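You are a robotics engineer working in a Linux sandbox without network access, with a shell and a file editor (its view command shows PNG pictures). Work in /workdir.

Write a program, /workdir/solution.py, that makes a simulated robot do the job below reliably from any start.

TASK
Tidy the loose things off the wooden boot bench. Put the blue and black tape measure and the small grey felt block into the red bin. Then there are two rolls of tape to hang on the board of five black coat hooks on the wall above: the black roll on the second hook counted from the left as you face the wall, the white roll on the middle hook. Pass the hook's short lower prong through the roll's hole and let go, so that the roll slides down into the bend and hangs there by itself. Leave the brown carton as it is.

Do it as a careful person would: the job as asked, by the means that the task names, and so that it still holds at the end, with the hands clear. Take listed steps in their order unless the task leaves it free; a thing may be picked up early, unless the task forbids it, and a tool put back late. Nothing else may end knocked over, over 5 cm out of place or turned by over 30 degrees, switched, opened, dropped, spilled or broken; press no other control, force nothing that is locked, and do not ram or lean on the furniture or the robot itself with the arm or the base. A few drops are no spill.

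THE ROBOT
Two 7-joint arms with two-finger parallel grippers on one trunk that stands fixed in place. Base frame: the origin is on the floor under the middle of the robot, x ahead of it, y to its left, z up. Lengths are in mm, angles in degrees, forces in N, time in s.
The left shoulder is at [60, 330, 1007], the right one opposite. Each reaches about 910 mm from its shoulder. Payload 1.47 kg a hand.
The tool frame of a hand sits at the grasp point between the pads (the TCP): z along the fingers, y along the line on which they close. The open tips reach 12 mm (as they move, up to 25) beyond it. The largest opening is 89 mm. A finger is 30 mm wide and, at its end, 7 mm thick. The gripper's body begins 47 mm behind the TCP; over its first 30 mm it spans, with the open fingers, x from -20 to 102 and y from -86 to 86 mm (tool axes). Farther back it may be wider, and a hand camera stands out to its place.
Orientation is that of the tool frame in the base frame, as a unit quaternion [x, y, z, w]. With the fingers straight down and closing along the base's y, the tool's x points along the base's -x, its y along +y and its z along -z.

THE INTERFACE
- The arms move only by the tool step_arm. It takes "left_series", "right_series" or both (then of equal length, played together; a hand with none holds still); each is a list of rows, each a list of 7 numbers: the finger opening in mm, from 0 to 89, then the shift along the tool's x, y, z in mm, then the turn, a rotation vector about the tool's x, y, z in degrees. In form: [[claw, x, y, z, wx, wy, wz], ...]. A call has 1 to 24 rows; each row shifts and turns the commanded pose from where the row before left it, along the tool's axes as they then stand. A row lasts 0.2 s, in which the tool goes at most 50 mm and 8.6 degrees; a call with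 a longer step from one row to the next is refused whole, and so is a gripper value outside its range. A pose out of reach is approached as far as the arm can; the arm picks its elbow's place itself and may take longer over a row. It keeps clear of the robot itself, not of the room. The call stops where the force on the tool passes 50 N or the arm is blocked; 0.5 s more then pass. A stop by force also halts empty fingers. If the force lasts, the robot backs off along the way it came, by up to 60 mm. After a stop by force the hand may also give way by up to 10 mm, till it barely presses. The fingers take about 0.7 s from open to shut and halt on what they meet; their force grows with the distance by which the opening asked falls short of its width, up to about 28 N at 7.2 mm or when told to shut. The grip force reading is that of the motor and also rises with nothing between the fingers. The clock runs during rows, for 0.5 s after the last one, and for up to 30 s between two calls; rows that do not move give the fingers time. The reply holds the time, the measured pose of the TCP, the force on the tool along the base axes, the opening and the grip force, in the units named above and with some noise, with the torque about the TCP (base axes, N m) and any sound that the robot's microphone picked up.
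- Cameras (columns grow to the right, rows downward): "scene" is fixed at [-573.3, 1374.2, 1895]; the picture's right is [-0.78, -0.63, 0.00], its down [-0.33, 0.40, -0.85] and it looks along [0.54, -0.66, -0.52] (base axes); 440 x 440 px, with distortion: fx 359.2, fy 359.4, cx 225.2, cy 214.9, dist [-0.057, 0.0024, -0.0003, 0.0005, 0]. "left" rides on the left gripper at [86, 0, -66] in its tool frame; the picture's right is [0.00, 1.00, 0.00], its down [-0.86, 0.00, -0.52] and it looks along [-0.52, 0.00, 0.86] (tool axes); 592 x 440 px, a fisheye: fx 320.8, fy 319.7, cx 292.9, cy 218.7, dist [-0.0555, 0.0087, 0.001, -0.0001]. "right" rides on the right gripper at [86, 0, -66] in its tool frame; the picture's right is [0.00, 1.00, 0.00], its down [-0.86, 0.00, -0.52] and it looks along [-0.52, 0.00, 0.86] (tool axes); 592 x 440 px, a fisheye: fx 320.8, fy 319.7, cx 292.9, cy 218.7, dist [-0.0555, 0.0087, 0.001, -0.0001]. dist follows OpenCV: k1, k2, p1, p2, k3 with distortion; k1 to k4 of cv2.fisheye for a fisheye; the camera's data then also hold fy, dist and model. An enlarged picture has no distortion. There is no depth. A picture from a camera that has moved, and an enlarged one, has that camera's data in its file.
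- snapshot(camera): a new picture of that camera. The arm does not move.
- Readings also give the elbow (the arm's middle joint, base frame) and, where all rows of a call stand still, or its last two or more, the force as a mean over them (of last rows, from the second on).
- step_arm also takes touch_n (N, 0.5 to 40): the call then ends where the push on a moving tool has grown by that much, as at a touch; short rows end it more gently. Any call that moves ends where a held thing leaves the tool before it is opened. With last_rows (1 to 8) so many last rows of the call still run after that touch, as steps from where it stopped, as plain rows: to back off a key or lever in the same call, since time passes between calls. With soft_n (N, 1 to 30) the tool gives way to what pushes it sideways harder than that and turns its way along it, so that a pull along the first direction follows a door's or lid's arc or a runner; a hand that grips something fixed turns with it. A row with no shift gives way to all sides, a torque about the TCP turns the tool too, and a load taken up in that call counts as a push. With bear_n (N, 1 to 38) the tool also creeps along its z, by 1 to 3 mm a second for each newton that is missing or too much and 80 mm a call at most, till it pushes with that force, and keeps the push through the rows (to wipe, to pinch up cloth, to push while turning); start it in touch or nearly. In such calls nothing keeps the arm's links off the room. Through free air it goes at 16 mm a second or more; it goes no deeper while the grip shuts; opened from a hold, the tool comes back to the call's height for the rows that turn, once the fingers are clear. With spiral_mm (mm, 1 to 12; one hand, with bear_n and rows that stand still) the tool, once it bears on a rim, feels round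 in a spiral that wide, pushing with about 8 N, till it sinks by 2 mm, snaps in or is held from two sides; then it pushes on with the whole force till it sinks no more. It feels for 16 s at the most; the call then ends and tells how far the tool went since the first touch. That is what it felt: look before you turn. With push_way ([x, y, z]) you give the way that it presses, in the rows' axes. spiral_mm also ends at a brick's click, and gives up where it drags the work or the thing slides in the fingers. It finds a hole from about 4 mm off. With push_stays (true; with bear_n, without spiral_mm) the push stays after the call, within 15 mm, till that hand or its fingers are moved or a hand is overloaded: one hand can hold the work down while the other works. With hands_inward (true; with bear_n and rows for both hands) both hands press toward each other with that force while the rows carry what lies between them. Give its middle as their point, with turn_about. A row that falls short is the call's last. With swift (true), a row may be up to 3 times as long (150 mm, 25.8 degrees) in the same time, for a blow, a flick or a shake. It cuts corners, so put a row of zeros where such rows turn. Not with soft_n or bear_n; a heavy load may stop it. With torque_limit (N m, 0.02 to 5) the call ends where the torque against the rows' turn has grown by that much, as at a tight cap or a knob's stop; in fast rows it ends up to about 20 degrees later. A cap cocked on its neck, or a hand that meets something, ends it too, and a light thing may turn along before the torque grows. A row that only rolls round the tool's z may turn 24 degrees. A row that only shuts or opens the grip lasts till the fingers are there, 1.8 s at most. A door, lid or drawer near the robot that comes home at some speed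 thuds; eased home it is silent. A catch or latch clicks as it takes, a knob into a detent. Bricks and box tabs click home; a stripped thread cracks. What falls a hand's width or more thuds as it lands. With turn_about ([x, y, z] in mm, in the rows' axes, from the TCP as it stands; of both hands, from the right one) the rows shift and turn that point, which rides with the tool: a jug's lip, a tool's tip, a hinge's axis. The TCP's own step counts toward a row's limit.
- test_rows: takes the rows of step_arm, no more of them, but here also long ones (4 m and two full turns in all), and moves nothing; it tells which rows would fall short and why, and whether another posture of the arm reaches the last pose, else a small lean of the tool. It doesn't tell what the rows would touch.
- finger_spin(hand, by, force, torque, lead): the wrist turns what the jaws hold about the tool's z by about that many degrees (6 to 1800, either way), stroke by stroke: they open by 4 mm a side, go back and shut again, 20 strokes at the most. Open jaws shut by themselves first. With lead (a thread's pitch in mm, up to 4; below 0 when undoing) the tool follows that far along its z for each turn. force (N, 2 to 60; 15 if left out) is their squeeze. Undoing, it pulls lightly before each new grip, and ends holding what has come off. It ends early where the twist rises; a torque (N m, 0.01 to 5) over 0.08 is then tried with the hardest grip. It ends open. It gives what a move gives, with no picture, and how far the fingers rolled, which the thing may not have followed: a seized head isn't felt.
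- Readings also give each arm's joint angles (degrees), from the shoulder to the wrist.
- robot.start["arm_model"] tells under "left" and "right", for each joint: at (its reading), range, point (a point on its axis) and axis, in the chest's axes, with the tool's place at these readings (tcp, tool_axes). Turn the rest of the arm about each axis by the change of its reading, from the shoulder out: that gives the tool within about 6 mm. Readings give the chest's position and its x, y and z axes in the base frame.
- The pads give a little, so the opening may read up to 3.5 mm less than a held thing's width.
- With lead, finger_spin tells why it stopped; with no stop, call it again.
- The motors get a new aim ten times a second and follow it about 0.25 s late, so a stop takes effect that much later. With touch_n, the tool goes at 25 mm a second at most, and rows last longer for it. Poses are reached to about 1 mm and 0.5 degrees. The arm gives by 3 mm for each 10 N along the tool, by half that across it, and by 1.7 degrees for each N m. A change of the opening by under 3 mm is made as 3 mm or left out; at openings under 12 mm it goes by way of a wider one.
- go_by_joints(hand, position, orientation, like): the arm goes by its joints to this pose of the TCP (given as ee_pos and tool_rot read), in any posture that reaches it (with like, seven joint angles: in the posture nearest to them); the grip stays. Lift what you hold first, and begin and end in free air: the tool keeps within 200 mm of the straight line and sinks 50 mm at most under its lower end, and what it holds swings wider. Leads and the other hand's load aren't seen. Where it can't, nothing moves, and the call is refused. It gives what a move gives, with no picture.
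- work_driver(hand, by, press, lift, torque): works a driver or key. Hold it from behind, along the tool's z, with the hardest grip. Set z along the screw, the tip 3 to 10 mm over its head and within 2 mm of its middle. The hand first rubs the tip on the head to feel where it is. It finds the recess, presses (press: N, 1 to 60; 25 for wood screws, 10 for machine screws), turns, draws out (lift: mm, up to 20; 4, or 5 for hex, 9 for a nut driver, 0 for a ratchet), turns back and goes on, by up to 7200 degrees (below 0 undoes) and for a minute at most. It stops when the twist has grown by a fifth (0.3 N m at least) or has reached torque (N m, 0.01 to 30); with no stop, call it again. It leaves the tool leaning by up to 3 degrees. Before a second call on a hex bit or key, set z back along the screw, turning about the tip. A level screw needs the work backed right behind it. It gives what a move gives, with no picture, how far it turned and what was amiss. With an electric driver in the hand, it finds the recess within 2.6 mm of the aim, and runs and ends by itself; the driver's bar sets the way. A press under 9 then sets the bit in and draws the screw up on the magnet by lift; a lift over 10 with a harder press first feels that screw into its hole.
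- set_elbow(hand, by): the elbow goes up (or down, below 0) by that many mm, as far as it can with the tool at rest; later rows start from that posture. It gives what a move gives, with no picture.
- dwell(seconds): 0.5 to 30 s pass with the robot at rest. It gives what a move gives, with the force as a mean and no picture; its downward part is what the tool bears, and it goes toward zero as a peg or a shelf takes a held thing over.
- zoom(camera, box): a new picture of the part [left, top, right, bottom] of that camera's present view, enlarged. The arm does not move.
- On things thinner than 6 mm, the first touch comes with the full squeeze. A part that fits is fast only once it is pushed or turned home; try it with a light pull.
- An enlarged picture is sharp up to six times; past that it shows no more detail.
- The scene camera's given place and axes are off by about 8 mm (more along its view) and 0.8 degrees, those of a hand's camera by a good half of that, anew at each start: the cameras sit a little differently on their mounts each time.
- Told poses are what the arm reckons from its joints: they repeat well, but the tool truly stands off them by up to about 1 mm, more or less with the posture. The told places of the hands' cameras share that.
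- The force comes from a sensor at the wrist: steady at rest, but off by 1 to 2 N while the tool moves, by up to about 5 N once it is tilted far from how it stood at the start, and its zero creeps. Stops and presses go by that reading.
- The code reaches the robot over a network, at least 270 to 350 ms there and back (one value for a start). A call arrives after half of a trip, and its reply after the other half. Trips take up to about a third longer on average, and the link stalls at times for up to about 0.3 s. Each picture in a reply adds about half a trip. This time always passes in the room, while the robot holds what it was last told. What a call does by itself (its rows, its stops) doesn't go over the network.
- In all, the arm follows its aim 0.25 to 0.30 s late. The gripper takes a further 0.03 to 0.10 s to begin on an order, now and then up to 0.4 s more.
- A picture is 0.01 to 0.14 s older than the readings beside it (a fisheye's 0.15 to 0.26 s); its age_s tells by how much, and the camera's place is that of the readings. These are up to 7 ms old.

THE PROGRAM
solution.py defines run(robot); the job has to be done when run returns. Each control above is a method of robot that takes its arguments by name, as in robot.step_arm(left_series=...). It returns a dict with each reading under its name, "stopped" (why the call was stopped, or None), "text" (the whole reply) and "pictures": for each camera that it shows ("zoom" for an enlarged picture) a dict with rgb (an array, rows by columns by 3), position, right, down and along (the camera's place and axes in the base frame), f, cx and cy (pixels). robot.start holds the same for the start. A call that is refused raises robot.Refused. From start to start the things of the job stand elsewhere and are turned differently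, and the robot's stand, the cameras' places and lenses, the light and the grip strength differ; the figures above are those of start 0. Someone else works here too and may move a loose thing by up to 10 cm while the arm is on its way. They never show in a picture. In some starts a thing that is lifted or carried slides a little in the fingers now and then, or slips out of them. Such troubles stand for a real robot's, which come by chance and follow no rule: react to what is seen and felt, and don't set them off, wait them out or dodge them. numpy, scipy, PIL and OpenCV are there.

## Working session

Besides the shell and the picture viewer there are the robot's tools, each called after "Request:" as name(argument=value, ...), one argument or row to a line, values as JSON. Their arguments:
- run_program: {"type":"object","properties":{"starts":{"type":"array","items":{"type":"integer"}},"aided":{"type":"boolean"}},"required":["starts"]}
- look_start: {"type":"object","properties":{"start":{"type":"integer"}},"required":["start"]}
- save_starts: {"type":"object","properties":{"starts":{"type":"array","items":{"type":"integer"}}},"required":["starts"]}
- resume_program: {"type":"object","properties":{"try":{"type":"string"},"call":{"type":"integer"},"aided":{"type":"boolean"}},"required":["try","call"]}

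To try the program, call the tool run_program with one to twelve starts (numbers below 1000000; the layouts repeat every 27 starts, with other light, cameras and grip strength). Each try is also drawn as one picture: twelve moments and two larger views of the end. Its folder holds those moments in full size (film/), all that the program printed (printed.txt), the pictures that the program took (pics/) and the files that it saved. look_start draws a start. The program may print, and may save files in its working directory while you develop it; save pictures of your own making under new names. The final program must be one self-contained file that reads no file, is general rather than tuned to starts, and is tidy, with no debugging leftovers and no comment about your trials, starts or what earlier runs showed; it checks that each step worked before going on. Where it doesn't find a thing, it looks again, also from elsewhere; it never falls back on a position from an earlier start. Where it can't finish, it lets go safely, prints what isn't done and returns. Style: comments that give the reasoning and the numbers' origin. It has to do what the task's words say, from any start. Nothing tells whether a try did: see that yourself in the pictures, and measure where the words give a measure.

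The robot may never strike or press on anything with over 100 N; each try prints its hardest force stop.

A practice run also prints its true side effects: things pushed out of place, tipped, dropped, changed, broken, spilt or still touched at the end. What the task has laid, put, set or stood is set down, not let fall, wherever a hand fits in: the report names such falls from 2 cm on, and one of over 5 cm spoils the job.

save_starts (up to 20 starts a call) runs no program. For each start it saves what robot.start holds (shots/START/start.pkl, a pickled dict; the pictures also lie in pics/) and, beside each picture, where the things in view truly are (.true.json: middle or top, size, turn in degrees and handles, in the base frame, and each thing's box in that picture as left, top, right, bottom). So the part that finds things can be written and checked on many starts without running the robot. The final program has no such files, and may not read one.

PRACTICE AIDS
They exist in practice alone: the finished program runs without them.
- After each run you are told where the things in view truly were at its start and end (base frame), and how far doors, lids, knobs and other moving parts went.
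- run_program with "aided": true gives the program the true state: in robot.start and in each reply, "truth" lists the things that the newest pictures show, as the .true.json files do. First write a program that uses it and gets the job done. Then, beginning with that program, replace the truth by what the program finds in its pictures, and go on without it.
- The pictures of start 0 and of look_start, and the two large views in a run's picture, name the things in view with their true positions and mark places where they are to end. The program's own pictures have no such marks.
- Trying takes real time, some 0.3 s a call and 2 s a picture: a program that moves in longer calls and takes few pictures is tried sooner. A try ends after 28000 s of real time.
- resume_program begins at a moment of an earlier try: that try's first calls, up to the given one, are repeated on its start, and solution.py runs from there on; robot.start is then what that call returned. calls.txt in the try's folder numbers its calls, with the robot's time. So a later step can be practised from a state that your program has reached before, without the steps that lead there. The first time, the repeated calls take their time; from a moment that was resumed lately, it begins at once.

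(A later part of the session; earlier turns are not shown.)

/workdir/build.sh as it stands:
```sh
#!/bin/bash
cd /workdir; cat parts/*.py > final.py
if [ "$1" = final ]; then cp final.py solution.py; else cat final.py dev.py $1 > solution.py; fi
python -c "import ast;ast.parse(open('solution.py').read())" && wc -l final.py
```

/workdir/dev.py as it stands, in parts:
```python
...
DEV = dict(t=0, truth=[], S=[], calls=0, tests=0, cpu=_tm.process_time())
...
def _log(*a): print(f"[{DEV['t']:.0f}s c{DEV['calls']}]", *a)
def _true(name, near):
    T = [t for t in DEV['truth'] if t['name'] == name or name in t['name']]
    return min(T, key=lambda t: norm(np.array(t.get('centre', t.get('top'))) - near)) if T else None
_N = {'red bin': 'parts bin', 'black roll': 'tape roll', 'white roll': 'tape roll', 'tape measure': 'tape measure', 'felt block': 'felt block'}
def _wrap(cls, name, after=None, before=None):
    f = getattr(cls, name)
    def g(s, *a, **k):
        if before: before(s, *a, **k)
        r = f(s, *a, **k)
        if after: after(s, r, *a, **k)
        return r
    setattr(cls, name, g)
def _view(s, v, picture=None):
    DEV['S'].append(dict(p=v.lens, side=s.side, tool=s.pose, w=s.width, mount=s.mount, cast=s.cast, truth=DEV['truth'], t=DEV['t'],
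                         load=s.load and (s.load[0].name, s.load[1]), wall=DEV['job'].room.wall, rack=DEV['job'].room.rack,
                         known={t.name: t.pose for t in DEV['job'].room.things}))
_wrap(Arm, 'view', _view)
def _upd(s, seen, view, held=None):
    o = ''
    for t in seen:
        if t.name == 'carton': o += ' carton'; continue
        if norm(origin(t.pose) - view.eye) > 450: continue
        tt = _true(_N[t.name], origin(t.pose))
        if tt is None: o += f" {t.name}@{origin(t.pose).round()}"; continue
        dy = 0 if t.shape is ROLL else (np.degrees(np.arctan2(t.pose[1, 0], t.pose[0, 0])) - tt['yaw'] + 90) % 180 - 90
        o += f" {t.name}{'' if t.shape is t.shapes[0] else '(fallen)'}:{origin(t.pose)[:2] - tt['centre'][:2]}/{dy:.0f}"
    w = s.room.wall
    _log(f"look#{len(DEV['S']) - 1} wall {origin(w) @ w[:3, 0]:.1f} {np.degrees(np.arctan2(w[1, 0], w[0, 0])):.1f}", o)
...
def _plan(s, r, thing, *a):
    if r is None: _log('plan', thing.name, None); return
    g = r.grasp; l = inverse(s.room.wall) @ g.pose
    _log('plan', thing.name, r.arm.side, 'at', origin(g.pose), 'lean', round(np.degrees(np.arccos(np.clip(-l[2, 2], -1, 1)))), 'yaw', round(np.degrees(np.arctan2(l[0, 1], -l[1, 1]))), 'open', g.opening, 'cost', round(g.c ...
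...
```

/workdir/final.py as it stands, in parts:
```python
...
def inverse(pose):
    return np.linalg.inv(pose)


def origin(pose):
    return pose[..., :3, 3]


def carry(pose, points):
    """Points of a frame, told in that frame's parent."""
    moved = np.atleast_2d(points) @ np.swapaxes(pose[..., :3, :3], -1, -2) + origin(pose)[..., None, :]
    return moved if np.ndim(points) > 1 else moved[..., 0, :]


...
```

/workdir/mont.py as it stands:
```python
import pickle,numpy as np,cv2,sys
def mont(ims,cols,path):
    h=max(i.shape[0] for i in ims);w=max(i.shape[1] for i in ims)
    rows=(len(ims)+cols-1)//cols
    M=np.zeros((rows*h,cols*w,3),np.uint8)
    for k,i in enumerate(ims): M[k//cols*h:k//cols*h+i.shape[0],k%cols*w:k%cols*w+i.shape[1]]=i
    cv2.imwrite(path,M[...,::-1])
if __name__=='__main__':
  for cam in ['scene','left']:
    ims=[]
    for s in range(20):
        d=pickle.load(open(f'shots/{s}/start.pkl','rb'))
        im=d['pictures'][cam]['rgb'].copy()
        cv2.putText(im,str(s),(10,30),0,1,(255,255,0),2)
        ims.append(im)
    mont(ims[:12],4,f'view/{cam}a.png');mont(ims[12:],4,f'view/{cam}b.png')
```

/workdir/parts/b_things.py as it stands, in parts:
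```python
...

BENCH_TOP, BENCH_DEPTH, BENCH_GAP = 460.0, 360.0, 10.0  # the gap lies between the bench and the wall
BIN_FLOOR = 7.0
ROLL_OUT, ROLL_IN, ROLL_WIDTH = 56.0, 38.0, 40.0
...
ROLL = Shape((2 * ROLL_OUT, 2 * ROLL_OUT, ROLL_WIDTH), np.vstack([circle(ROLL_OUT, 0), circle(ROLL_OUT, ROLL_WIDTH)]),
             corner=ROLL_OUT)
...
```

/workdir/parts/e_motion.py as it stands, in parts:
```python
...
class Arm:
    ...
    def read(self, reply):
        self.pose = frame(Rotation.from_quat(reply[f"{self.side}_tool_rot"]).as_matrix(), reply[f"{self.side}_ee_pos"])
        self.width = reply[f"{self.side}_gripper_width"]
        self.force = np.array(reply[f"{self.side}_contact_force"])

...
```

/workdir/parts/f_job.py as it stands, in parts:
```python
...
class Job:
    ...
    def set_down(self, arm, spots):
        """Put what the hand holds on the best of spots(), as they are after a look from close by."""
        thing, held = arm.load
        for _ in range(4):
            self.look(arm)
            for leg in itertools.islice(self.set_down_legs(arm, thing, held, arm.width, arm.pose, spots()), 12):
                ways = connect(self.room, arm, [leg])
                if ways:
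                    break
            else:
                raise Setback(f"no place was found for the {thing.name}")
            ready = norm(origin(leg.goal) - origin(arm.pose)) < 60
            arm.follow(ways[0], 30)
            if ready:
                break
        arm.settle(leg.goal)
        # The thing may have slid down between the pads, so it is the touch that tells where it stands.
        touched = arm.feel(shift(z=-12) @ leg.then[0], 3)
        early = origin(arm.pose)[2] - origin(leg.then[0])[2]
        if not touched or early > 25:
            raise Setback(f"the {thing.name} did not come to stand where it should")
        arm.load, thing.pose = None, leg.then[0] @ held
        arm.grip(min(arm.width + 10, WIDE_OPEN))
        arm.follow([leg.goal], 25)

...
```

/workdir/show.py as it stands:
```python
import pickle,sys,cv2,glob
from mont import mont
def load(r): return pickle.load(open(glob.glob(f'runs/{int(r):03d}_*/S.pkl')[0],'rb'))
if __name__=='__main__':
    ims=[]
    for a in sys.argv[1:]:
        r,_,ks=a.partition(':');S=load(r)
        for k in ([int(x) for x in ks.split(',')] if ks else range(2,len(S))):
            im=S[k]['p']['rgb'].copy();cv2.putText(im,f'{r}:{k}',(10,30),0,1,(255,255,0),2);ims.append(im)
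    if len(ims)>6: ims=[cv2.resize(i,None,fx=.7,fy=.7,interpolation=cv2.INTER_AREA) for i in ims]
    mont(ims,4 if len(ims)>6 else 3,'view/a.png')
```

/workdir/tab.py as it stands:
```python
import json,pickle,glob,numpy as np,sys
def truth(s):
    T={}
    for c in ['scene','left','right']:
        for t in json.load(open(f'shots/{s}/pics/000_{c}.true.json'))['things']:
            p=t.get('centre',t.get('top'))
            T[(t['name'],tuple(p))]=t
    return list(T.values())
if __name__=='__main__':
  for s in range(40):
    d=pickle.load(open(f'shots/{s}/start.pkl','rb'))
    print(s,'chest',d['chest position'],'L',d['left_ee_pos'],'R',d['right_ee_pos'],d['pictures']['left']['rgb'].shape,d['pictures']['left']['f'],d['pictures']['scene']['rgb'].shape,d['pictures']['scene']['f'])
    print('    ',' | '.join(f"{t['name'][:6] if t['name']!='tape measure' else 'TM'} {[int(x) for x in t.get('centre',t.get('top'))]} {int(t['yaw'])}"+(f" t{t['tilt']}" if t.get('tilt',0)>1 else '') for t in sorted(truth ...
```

View /workdir/view/a.png

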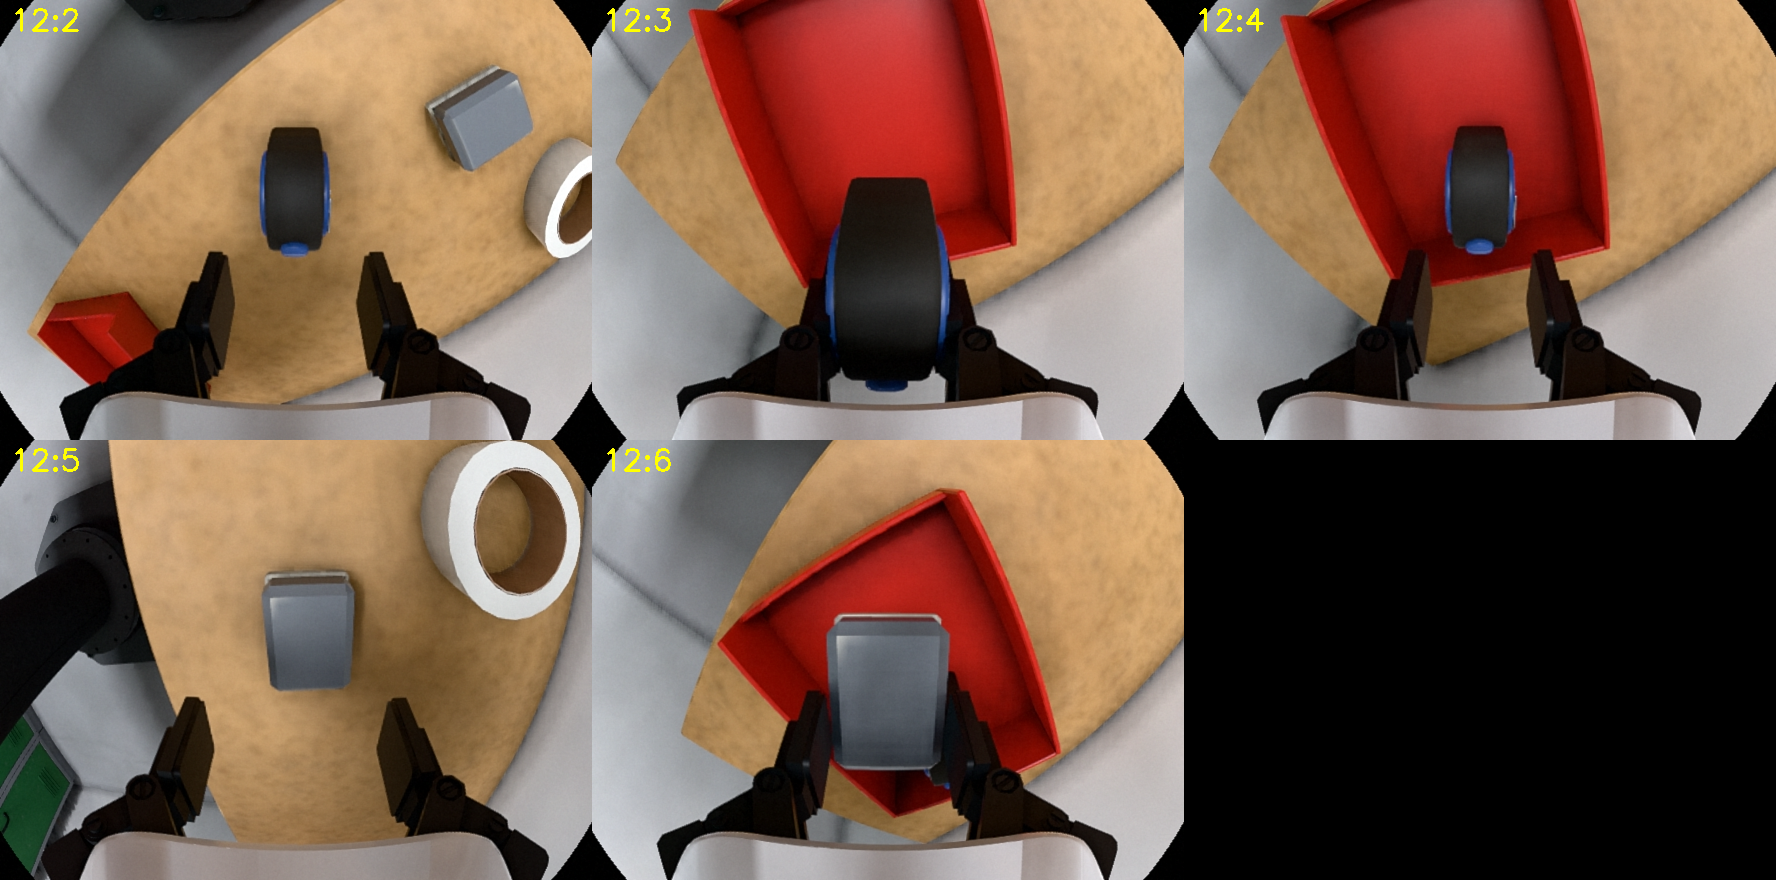

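```bash
cd /workdir && python - <<'E'
from tv import *
from show import load
S=load(12)
for k in (3,6):
    s=S[k];print(k,origin(s['tool']),s['w'],s['load'][0],'expected centre',carry(s['load'][1],np.array([0,0,33.5 if k==3 else 17.5])))
    for t in s['truth']:
        if t['name']==s['load'][0]: print(t,carry(inverse(s['tool']),np.array(t['centre'])))
E
ls runs/012_start1/film runs/012_start1/pics | head -60
```

```text
3 [ 523.9 -440.4  601.6] 32.0 tape measure expected centre [ 0.    0.   10.64]
{'name': 'tape measure', 'centre': [522.0, -440.0, 590.0], 'size': [72.0, 32.0, 67.0], 'yaw': -37.0, 'tilt': 1, 'foot_top_z': [556.0, 624.0]} [ 1.78 -0.82 11.6 ]
6 [ 440.9 -407.1  583. ] 50.2 felt block expected centre [0.  0.  9.2]
{'name': 'felt block', 'centre': [441.0, -407.0, 542.0], 'size': [70.0, 50.0, 35.0], 'yaw': 127.0, 'tilt': 17, 'foot_top_z': [515.0, 569.0]} [ 0.02 -0.04 41.  ]
runs/012_start1/film:
00_0s.png
01_9s.png
02_18s.png
03_25s.png
04_35s.png
05_41s.png
06_41s.png
07_46s.png
08_56s.png
09_64s.png
10_70s.png
11_71s.png

runs/012_start1/pics:
000_left.json
000_left.png
000_right.json
000_right.png
000_scene.json
000_scene.png
008_right.json
008_right.png
020_right.json
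020_right.png
030_right.json
030_right.png
039_right.json
039_right.png
051_right.json
051_right.png
```

```bash
cd /workdir && sed -i 's/^BIN_FLOOR = 7.0/BIN_FLOOR = 4.0/; s/460.0, 360.0, 10.0/460.0, 360.0, 5.0/' parts/b_things.py && sed -i 's/^HOVER = 90.0 .*/HOVER = 115.0   # from this much higher a load passes over the bin (60 mm), even if it has slid down to the tips/' parts/e_motion.py && sed -i 's/early > 25/early > 50/' parts/f_job.py && python - <<'E'
s=open('/workdir/dev.py').read()
s=s.replace("_wrap(Arm, 'view', _view)","""def _view2(s, v, picture=None):
    _view(s, v)
    if s.load and s.load[0].shape is not ROLL:
        t = _true(_N[s.load[0].name], origin(s.pose))
        if t: _log('in hand: slid', carry(inverse(s.pose), np.array(t['centre'])) - carry(s.load[1], s.load[0].shape.size[2] / 2 * Z), 'tilt', t['tilt'])
_wrap(Arm, 'view', _view2)""").replace("if t.name == 'carton': o += ' carton'; continue","if t.name == 'carton': continue")
s=s.replace("    g = r.grasp; l =","    if DEV.get('last') is not None and np.allclose(DEV['last'], r.grasp.pose): return\n    DEV['last'] = r.grasp.pose\n    g = r.grasp; l =")
open('/workdir/dev.py','w').write(s)
E
./build.sh
```

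```text
1105 final.py
```

Request:
run_program(
  starts=[1,0],
  aided=true,
)

```text
start 1: the program ran to its end; ended at 265 s after 171 calls; force stops 0; side effects: none; picture: runs/013_start1/film.png
truly, at the start (base frame, mm): tape measure middle [421.0, -97.0, 493.0], turned -38.0 degrees; parts bin middle [477.0, -421.0, 490.0], turned -112.0 degrees; felt block middle [459.0, 41.0, 477.0], turned 88.0 degrees; tape roll middle [590.0, 250.0, 480.0], turned -90.0 degrees; second coat hooks hook top [645.0, 240.0, 1568.0], turned -90.0 degrees; tape roll middle [590.0, 110.0, 480.0], turned -90.0 degrees; third coat hooks hook top [645.0, 100.0, 1568.0], turned -90.0 degrees
truly, at the end (base frame, mm): tape measure middle [524.0, -442.0, 497.0], turned -36.0 degrees; parts bin middle [477.0, -421.0, 490.0], turned -112.0 degrees; felt block middle [448.0, -414.0, 481.0], turned 128.0 degrees; tape roll middle [640.0, 239.0, 1500.0], turned -90.0 degrees; second coat hooks hook top [645.0, 240.0, 1568.0], turned -90.0 degrees; tape roll middle [646.0, 100.0, 1498.0], turned -90.0 degrees; third coat hooks hook top [645.0, 100.0, 1568.0], turned -90.0 degrees
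7 wall 700.3 0.0  red bin:[ 0.6 -1.4]/0 tape measure:[  6.9 -10.9]/4 felt block:[0.2 0.5]/1
[88s c54] parked right True
[94s c59] plan black roll left at [583.  291.2 492.8] lean 30 yaw 0 open 50.0 cost 0 held [-14.2  43.   29.7] tests 18 cpu 5
[102s c62] look#9 wall 703.5 0.1  black roll:[-0.1  0.3]/0 white roll:[-0.6 -1.3]/0
[102s c64] plan black roll left at [587.3 293.3 492.8] lean 30 yaw 0 open 50.0 cost 0 held [-14.2  43.   29.7] tests 20 cpu 6
[111s c68] feel False off [ 0.7 -1.1  1.4] F [ 0.1  0.  -0.1]
[115s c70] taken, width 24.8 force [ 0.   0.  -1.2]
[124s c73] sight#10 held [-2.6 43.6 16.7] axis 30.0 roll err [0. 0. 0.] tilt 57.8 72 rack err [0. 0. 0.]
[126s c75] sight#11 held [-2.8 42.9 16.8] axis 30.0 roll err [0. 0. 0.] tilt 57.8 72 rack err [0. 0. 0.]
[129s c77] feel False off [-0.  -0.3 -0.2] F [ 0.1  0.  -1.3]
thread -36.0 [-0.9  0.  -0.6]
thread -32.5 [-1.  -0.1 -0.7]
thread -29.0 [-1.2  0.  -0.6]
thread -25.5 [-1.2  0.  -0.6]
thread -22.0 [-1.3  0.2 -0.7]
thread -18.5 [-1.   0.1 -0.4]
thread -15.0 [-1.2 -0.1 -0.5]
thread -11.5 [-1.  -0.1 -0.6]
thread -8.0 [-1.1 -0.3 -0.6]
thread -4.5 [-1.5  0.  -0.7]
thread -1.0 [-1.1 -0.1 -0.6]
thread 2.5 [-1.  -0.1 -0.6]
thread 6.0 [ 1.2 -0.4  0.6]
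thread 9.5 [ 2.8 -1.8 -0.4]
thread 13.0 [ 2.7 -1.9 -0.3]
[177s c115] plan white roll left at [587.   65.7 492.8] lean 30 yaw 0 open 50.0 cost 0 held [-14.2 -43.   29.7] tests 22 cpu 6
[183s c117] look#13 wall 702.1 0.0  white roll:[-1.1  0.9]/0
[183s c119] plan white roll left at [586.4  67.9 492.8] lean 30 yaw 0 open 50.0 cost 0 held [-14.2 -43.   29.7] tests 24 cpu 6
[193s c123] feel False off [ 1.2 -0.9 -0.7] F [ 0.3 -0.1 -0.1]
[197s c125] taken, width 24.8 force [ 0.1  0.1 -1.2]
[205s c128] sight#14 held [ -2.8 -45.6  11.9] axis 30.0 roll err [-0.  0. -0.] tilt 58.1 61 rack err [0. 0. 0.]
[209s c131] sight#15 held [ -2.6 -44.9  11.6] axis 30.0 roll err [ 0. -0.  0.] tilt 58.4 61 rack err [0. 0. 0.]
[213s c134] feel False off [ 0.6 -0.5  0.8] F [ 0.  -0.2 -1.4]
thread -36.0 [-1.1 -0.1 -0.8]
thread -32.5 [-1.2 -0.1 -0.5]
thread -29.0 [-1.  -0.2 -0.7]
thread -25.5 [-1.  -0.2 -0.7]
thread -22.0 [-0.9 -0.1 -0.6]
thread -18.5 [-1.2 -0.1 -0.7]
thread -15.0 [-1.  -0.1 -0.5]
thread -11.5 [-1.1  0.  -0.6]
thread -8.0 [-1.   0.  -0.5]
thread -4.5 [-1.1 -0.3 -0.5]
thread -1.0 [-0.9 -0.1 -0.7]
thread 2.5 [-0.8 -0.2 -0.5]
thread 6.0 [-0.7  0.1 -0.7]
thread 9.5 [ 1.3  1.5 -0.4]
thread 13.0 [-0.2 -0.1  0.2]
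[265s c171] parked left True
[265s c171] end; tests 25 cpu 6

start 0: the program ran to its end; ended at 26 s after 16 calls; force stops 0; side effects: tape measure was dropped, not set down; tape measure was let fall 9 cm into its place; picture: runs/013_start0/film.png
truly, at the start (base frame, mm): tape measure middle [471.0, 275.0, 493.0], turned 41.0 degrees; parts bin middle [607.0, 82.0, 490.0], turned 5.0 degrees; felt block middle [390.0, 451.0, 477.0], turned -19.0 degrees; tape roll middle [134.0, 700.0, 480.0], turned -45.0 degrees; second coat hooks hook top [180.0, 732.0, 1568.0], turned -45.0 degrees; tape roll middle [233.0, 601.0, 480.0], turned -45.0 degrees; third coat hooks hook top [279.0, 633.0, 1568.0], turned -45.0 degrees
truly, at the end (base frame, mm): tape measure middle [453.0, 296.0, 476.0], turned -5.0 degrees; parts bin middle [607.0, 82.0, 490.0], turned 5.0 degrees; felt block middle [390.0, 451.0, 477.0], turned -19.0 degrees; tape roll middle [134.0, 700.0, 480.0], turned -45.0 degrees; second coat hooks hook top [180.0, 732.0, 1568.0], turned -45.0 degrees; tape roll middle [233.0, 601.0, 480.0], turned -45.0 degrees; third coat hooks hook top [279.0, 633.0, 1568.0], turned -45.0 degrees
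[0s c0] look#1 wall 700.4 44.9 
[0s c0] look#1 wall 697.9 44.9 
[0s c2] plan tape measure left at [468.8 275.6 504.1] lean 0 yaw 176 open 54 cost 0 held [-0.   0.  44.1] tests 2 cpu 2
[9s c7] look#2 wall 701.4 44.9  red bin:[-0.5 -1.1]/-0 tape measure:[0.4 1. ]/-0 felt block:[0.2 1. ]/-1
[9s c9] plan tape measure left at [471.4 276.  504.1] lean 0 yaw 176 open 54 cost 0 held [-0.   0.  44.1] tests 6 cpu 2
[21s c13] feel False off [ 0.1 -0.6 -0.2] F [0.3 0.2 0.1]
   STOPPED step_arm stopped in row 8 (left hand): the held thing left the tool; the commanded pose is now the measured one
SETBACK the tape measure slipped out of the fingers
[26s c16] end; tests 6 cpu 2
```

```bash
cd /workdir && ls && cat build.sh && cat parts/a_geometry.py parts/b_things.py
```

```text
base.py
build.sh
cam.py
cols.py
dev.py
fcal.py
final.py
kin.py
linkage_old.py
m2.py
mont.py
parts
pics
runs
shots
show.py
solution.py
start0
t.py
t2.py
tab.py
tv.py
view
#!/bin/bash
cd /workdir; cat parts/*.py > final.py
if [ "$1" = final ]; then cp final.py solution.py; else cat final.py dev.py $1 > solution.py; fi
python -c "import ast;ast.parse(open('solution.py').read())" && wc -l final.py
"""Tidy the boot bench: tape measure and felt block into the red bin, two rolls of tape onto their hooks.

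Everything is found in the pictures of the two hand cameras, by fitting outlines of the known shapes.
Grasps and ways are chosen by testing a model of the hand against what has been found.
Lengths are in mm, angles in degrees, forces in N. A pose is a 4 x 4 matrix in the base frame.
"""
import itertools
from dataclasses import dataclass, field

import cv2
import numpy as np
from scipy.ndimage import gaussian_filter1d, map_coordinates
from scipy.spatial.transform import Rotation


class Setback(Exception):
    """A step did not work. The message says what was seen or felt."""


# ---------------------------------------------------------------------------------------------- geometry
# Most of these helpers also take stacks of their arguments.

X, Y, Z = np.eye(3)
DOWN = np.diag([1.0, -1.0, -1.0, 1.0])  # a tool with the fingers straight down and the camera toward +x


def dot(a, b):
    return (a * b).sum(-1)


def norm(v):
    return np.linalg.norm(v, axis=-1)


def unit(v):
    return v / (norm(v)[..., None] + 1e-12)


def ramp(value, zero, one):
    """A soft threshold: 0 at `zero`, 1 at `one`."""
    return np.clip((value - zero) / (one - zero), 0, 1)


def turn(axis, degrees):
    """The 3 x 3 rotation about a unit axis."""
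    k = np.cross(np.eye(3), axis)
    angle = np.radians(np.asarray(degrees, float))[..., None, None]
    return np.eye(3) + np.sin(angle) * k + (1 - np.cos(angle)) * (k @ k)


def frame(axes, origin):
    pose = np.zeros(np.broadcast_shapes(np.shape(axes)[:-2], np.shape(origin)[:-1]) + (4, 4))
    pose[..., :3, :3], pose[..., :3, 3], pose[..., 3, 3] = axes, origin, 1
    return pose


def shift(x=0.0, y=0.0, z=0.0):
    return frame(np.eye(3), np.stack(np.broadcast_arrays(x, y, z), -1))


def spin(axis, degrees):
    return frame(turn(axis, degrees), np.zeros(3))


def twist(step):
    """The pose for three shifts and a rotation vector."""
    step = np.asarray(step, float)
    return frame(Rotation.from_rotvec(step[..., 3:], degrees=True).as_matrix(), step[..., :3])


def step_between(start, goal):
    """The shifts and the rotation vector, in the axes of `start`, that lead to `goal`."""
    change = inverse(start) @ goal
    return np.r_[origin(change), Rotation.from_matrix(change[:3, :3]).as_rotvec(degrees=True)]


def angle_between(a, b):
    return np.degrees(np.arccos(np.clip((dot(a[..., :3, :3], b[..., :3, :3]).sum(-1) - 1) / 2, -1, 1)))


def inverse(pose):
    return np.linalg.inv(pose)


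def origin(pose):
    return pose[..., :3, 3]


def carry(pose, points):
    """Points of a frame, told in that frame's parent."""
    moved = np.atleast_2d(points) @ np.swapaxes(pose[..., :3, :3], -1, -2) + origin(pose)[..., None, :]
    return moved if np.ndim(points) > 1 else moved[..., 0, :]


def glide(start, goal, mm, degrees):
    """Poses from `start` (left out) straight to `goal`, at most so far apart."""
    step = step_between(start, goal)
    count = int(np.ceil(max(norm(step[:3]) / mm, norm(step[3:]) / degrees, 1)))
    return start @ twist(np.arange(1, count + 1)[:, None] / count * step)


def grid(*axes):
    """All combinations of the given values, one flat array for each axis."""
    return [values.ravel() for values in np.meshgrid(*axes, indexing="ij")]


def box(xs, ys, zs):
    return np.array(list(itertools.product(xs, ys, zs)), float)


def circle(radius, z, count=48):
    angle = np.linspace(0, 2 * np.pi, count, endpoint=False)
    return np.c_[radius * np.cos(angle), radius * np.sin(angle), np.full(count, z)]


def wire(corners, spacing):
    """Points along the twelve edges of a six-sided solid whose corners are ordered as in `box`."""
    edges = [(corners[i], corners[i | bit]) for i in range(8) for bit in (1, 2, 4) if not i & bit]
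    return np.unique(np.vstack([np.linspace(a, b, 2 + int(norm(b - a) / spacing)) for a, b in edges]), axis=0)


# ---------------------------------------------------------------------------------------------- the hand
# Sizes in the tool frame. They agree with the robot's description; the rest is measured on the gripper.

WIDE_OPEN = 89.0
CAMERA = np.array([86.0, 0.0, -66.0])


def tip_reach(opening):
    """How far the tips stand beyond the TCP: the fingers swing on 50 mm links, furthest out at 20 mm open."""
    return np.sqrt(50 ** 2 - (opening / 2 - 10) ** 2) - 25


def finger_parts(opening):
    """Point sets of the tip, the finger and the two links on either side."""
    pad, tip = opening / 2, tip_reach(opening)
    elbow_y, elbow_z = 54 + 0.36 * opening, -35 - 0.35 * opening
    sections = [((pad, tip - 45), (pad + 15, tip - 45), (elbow_y - 25, elbow_z - 5), (elbow_y, elbow_z)),
                ((elbow_y - 25, elbow_z - 5), (elbow_y, elbow_z), (45, elbow_z - 25), (54, elbow_z - 25))]
    parts = [wire(box((-16, 16), (pad, pad + 7), (tip - 10, tip)), 7),
             wire(box((-16, 16), (pad, pad + 15), (tip - 45, tip - 10)), 9),
             *(wire(np.array([(x, y, z) for x in (-15, 15) for y, z in section]), 12) for section in sections)]
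    return [part * (1, side, 1) for part in parts for side in (-1, 1)]


PALM = wire(box((-25, 25), (-52, 52), (-47, -75)), 14)
HAND_BACK = np.vstack([wire(box((-38, 38), (-52, 52), (-110, -150)), 25),
                       wire(box((-58, -38), (-20, 20), (-83, -120)), 25),    # the small box opposite the camera
                       wire(box((78, 112), (-14, 14), (-61, -98)), 14),      # the camera
                       np.linspace((78, 0, -98), (38, 0, -127), 4),          # its stalk
                       circle(45, -180, 12), circle(55, -230, 12), circle(55, -290, 12)])  # the wrist


def hand_points(*openings):
    return np.vstack([PALM, HAND_BACK, *(part for opening in openings for part in finger_parts(opening))])


# ---------------------------------------------------------------------------------------------- the things
# Only sizes are given here, as measured on the furniture and the things. Every place is found in pictures.

BENCH_TOP, BENCH_DEPTH, BENCH_GAP = 460.0, 360.0, 5.0  # the gap lies between the bench and the wall
BIN_FLOOR = 4.0
ROLL_OUT, ROLL_IN, ROLL_WIDTH = 56.0, 38.0, 40.0
ROLL_CORE = 39.5  # the brown core reaches this radius


@dataclass
class Shape:
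    """One way in which a thing can rest. The origin is the middle of its underside."""
    size: tuple
    hull: np.ndarray     # points around the part that has the thing's colour
    corner: float = 0.0  # radius of the footprint's corners
    wall: float = 0.0    # thickness of the walls, where a hand may go in between them

    def corners(self):
        return box((-0.5, 0.5), (-0.5, 0.5), (0, 1)) * self.size

    def points(self):
        return self.hull if self.corner else wire(self.corners(), 12)


@dataclass(eq=False)
class Thing:
    name: str
    colour: str
    shapes: list
    shape: Shape = None
    pose: np.ndarray = None
    seen_from: float = np.inf  # how far off the camera was that gave the pose

    def distance(self, points):
        """Signed distance of points from the thing, taken as a prism that goes on downward."""
        shape, local = self.shape, carry(inverse(self.pose), points)
        over = np.abs(local[..., :2]) - np.array(shape.size[:2]) / 2 + shape.corner
        aside = norm(np.maximum(over, 0)) + np.minimum(over.max(-1), 0) - shape.corner
        if shape.wall:
            aside = np.abs(aside + shape.wall / 2) - shape.wall / 2
        above = local[..., 2] - shape.size[2]
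        return np.where((aside > 0) & (above > 0), np.hypot(aside, above), np.maximum(aside, above))

    def covers(self, point):
        return (np.abs(carry(inverse(self.pose), point)[:2]) < np.array(self.shape.size[:2]) / 2).all()


def tape_measure_shapes():
    """A round case with a flat foot and a blue disc on either side: upright, or on its side after a fall."""
    case = np.vstack([circle(33.5, -14, 24), circle(33.5, 14, 24), box((-35, 35), (-33.5,), (-14, 14)),
                      circle(24, -16, 12), circle(24, 16, 12)])
    return [Shape((72, 32, 67), carry(shift(z=33.5) @ spin(X, 90), case)), Shape((72, 67, 32), case + 16 * Z)]


def block_shapes():
    """A chamfered grey top on a pale sole: upright, or on a long side after a fall."""
    top = np.vstack([box((-33.5, 33.5), (-23.5, 23.5), (8.5, 13.5)), box((-30, 30), (-20, 20), (17.5,))])
    side = box((-33.5, 33.5), (-17.5, 17.5), (42, 48))
    return [Shape((70, 50, 35), top + 17.5 * Z), Shape((70, 35, 50), side)]


ROLL = Shape((2 * ROLL_OUT, 2 * ROLL_OUT, ROLL_WIDTH), np.vstack([circle(ROLL_OUT, 0), circle(ROLL_OUT, ROLL_WIDTH)]),
             corner=ROLL_OUT)
BIN = Shape((150, 200, 60), box((-75, 75), (-100, 100), (0, 60)), wall=4.0)
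CARTON = Shape((290, 230, 200), box((-145, 145), (-115, 115), (200,)))  # its sides look like the bench

# The rack's frame has the axes of the wall (x toward it, y to the left) and its origin in the ball at the tip of
# the middle hook's lower prong. The prongs are rods of 8 mm; their centre lines are given as (x, z).
HOOK_PITCH = 140.0
LOWER_PRONG = np.array([(37.7, -4), (25.7, -19), (15.7, -23), (4.7, -17), (0, 0)])
UPPER_PRONG = np.array([(37.7, 24), (15.7, 21), (2.7, 32), (-23.3, 61)])
BOARD_FACE, WALL_FACE = 40.7, 60.7


def hook_pose(rack, number):
    """The frame of a hook, counted from 1 at the left."""
    return rack @ shift(y=(3 - number) * HOOK_PITCH)


@dataclass
class Room:
    """What is known so far. The wall's frame lies in the wall at the height of the bench's top."""
    wall: np.ndarray = None
    rack: np.ndarray = None
    things: list = field(default_factory=list)

    def clearance(self, points, ignore=None, bench=None):
        """The least distance from the wall, the bench and the things, for each stack of points.

        Work on the bench has to come close to it: with `bench`, it counts only where a point is lower than that.
        """
        x, _, z = np.moveaxis(carry(inverse(self.wall), points), -1, 0)
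        # Higher than 750 mm over the bench, 100 mm more are kept free for the hooks and what hangs on them.
        room = np.minimum(-x - 100 * (z > 750), z if bench is None else np.where(z < bench, -1, np.inf))
        for thing in self.things:
            if thing is not ignore and thing.pose is not None:
                room = np.minimum(room, thing.distance(points))
        return room.min(-1)
```

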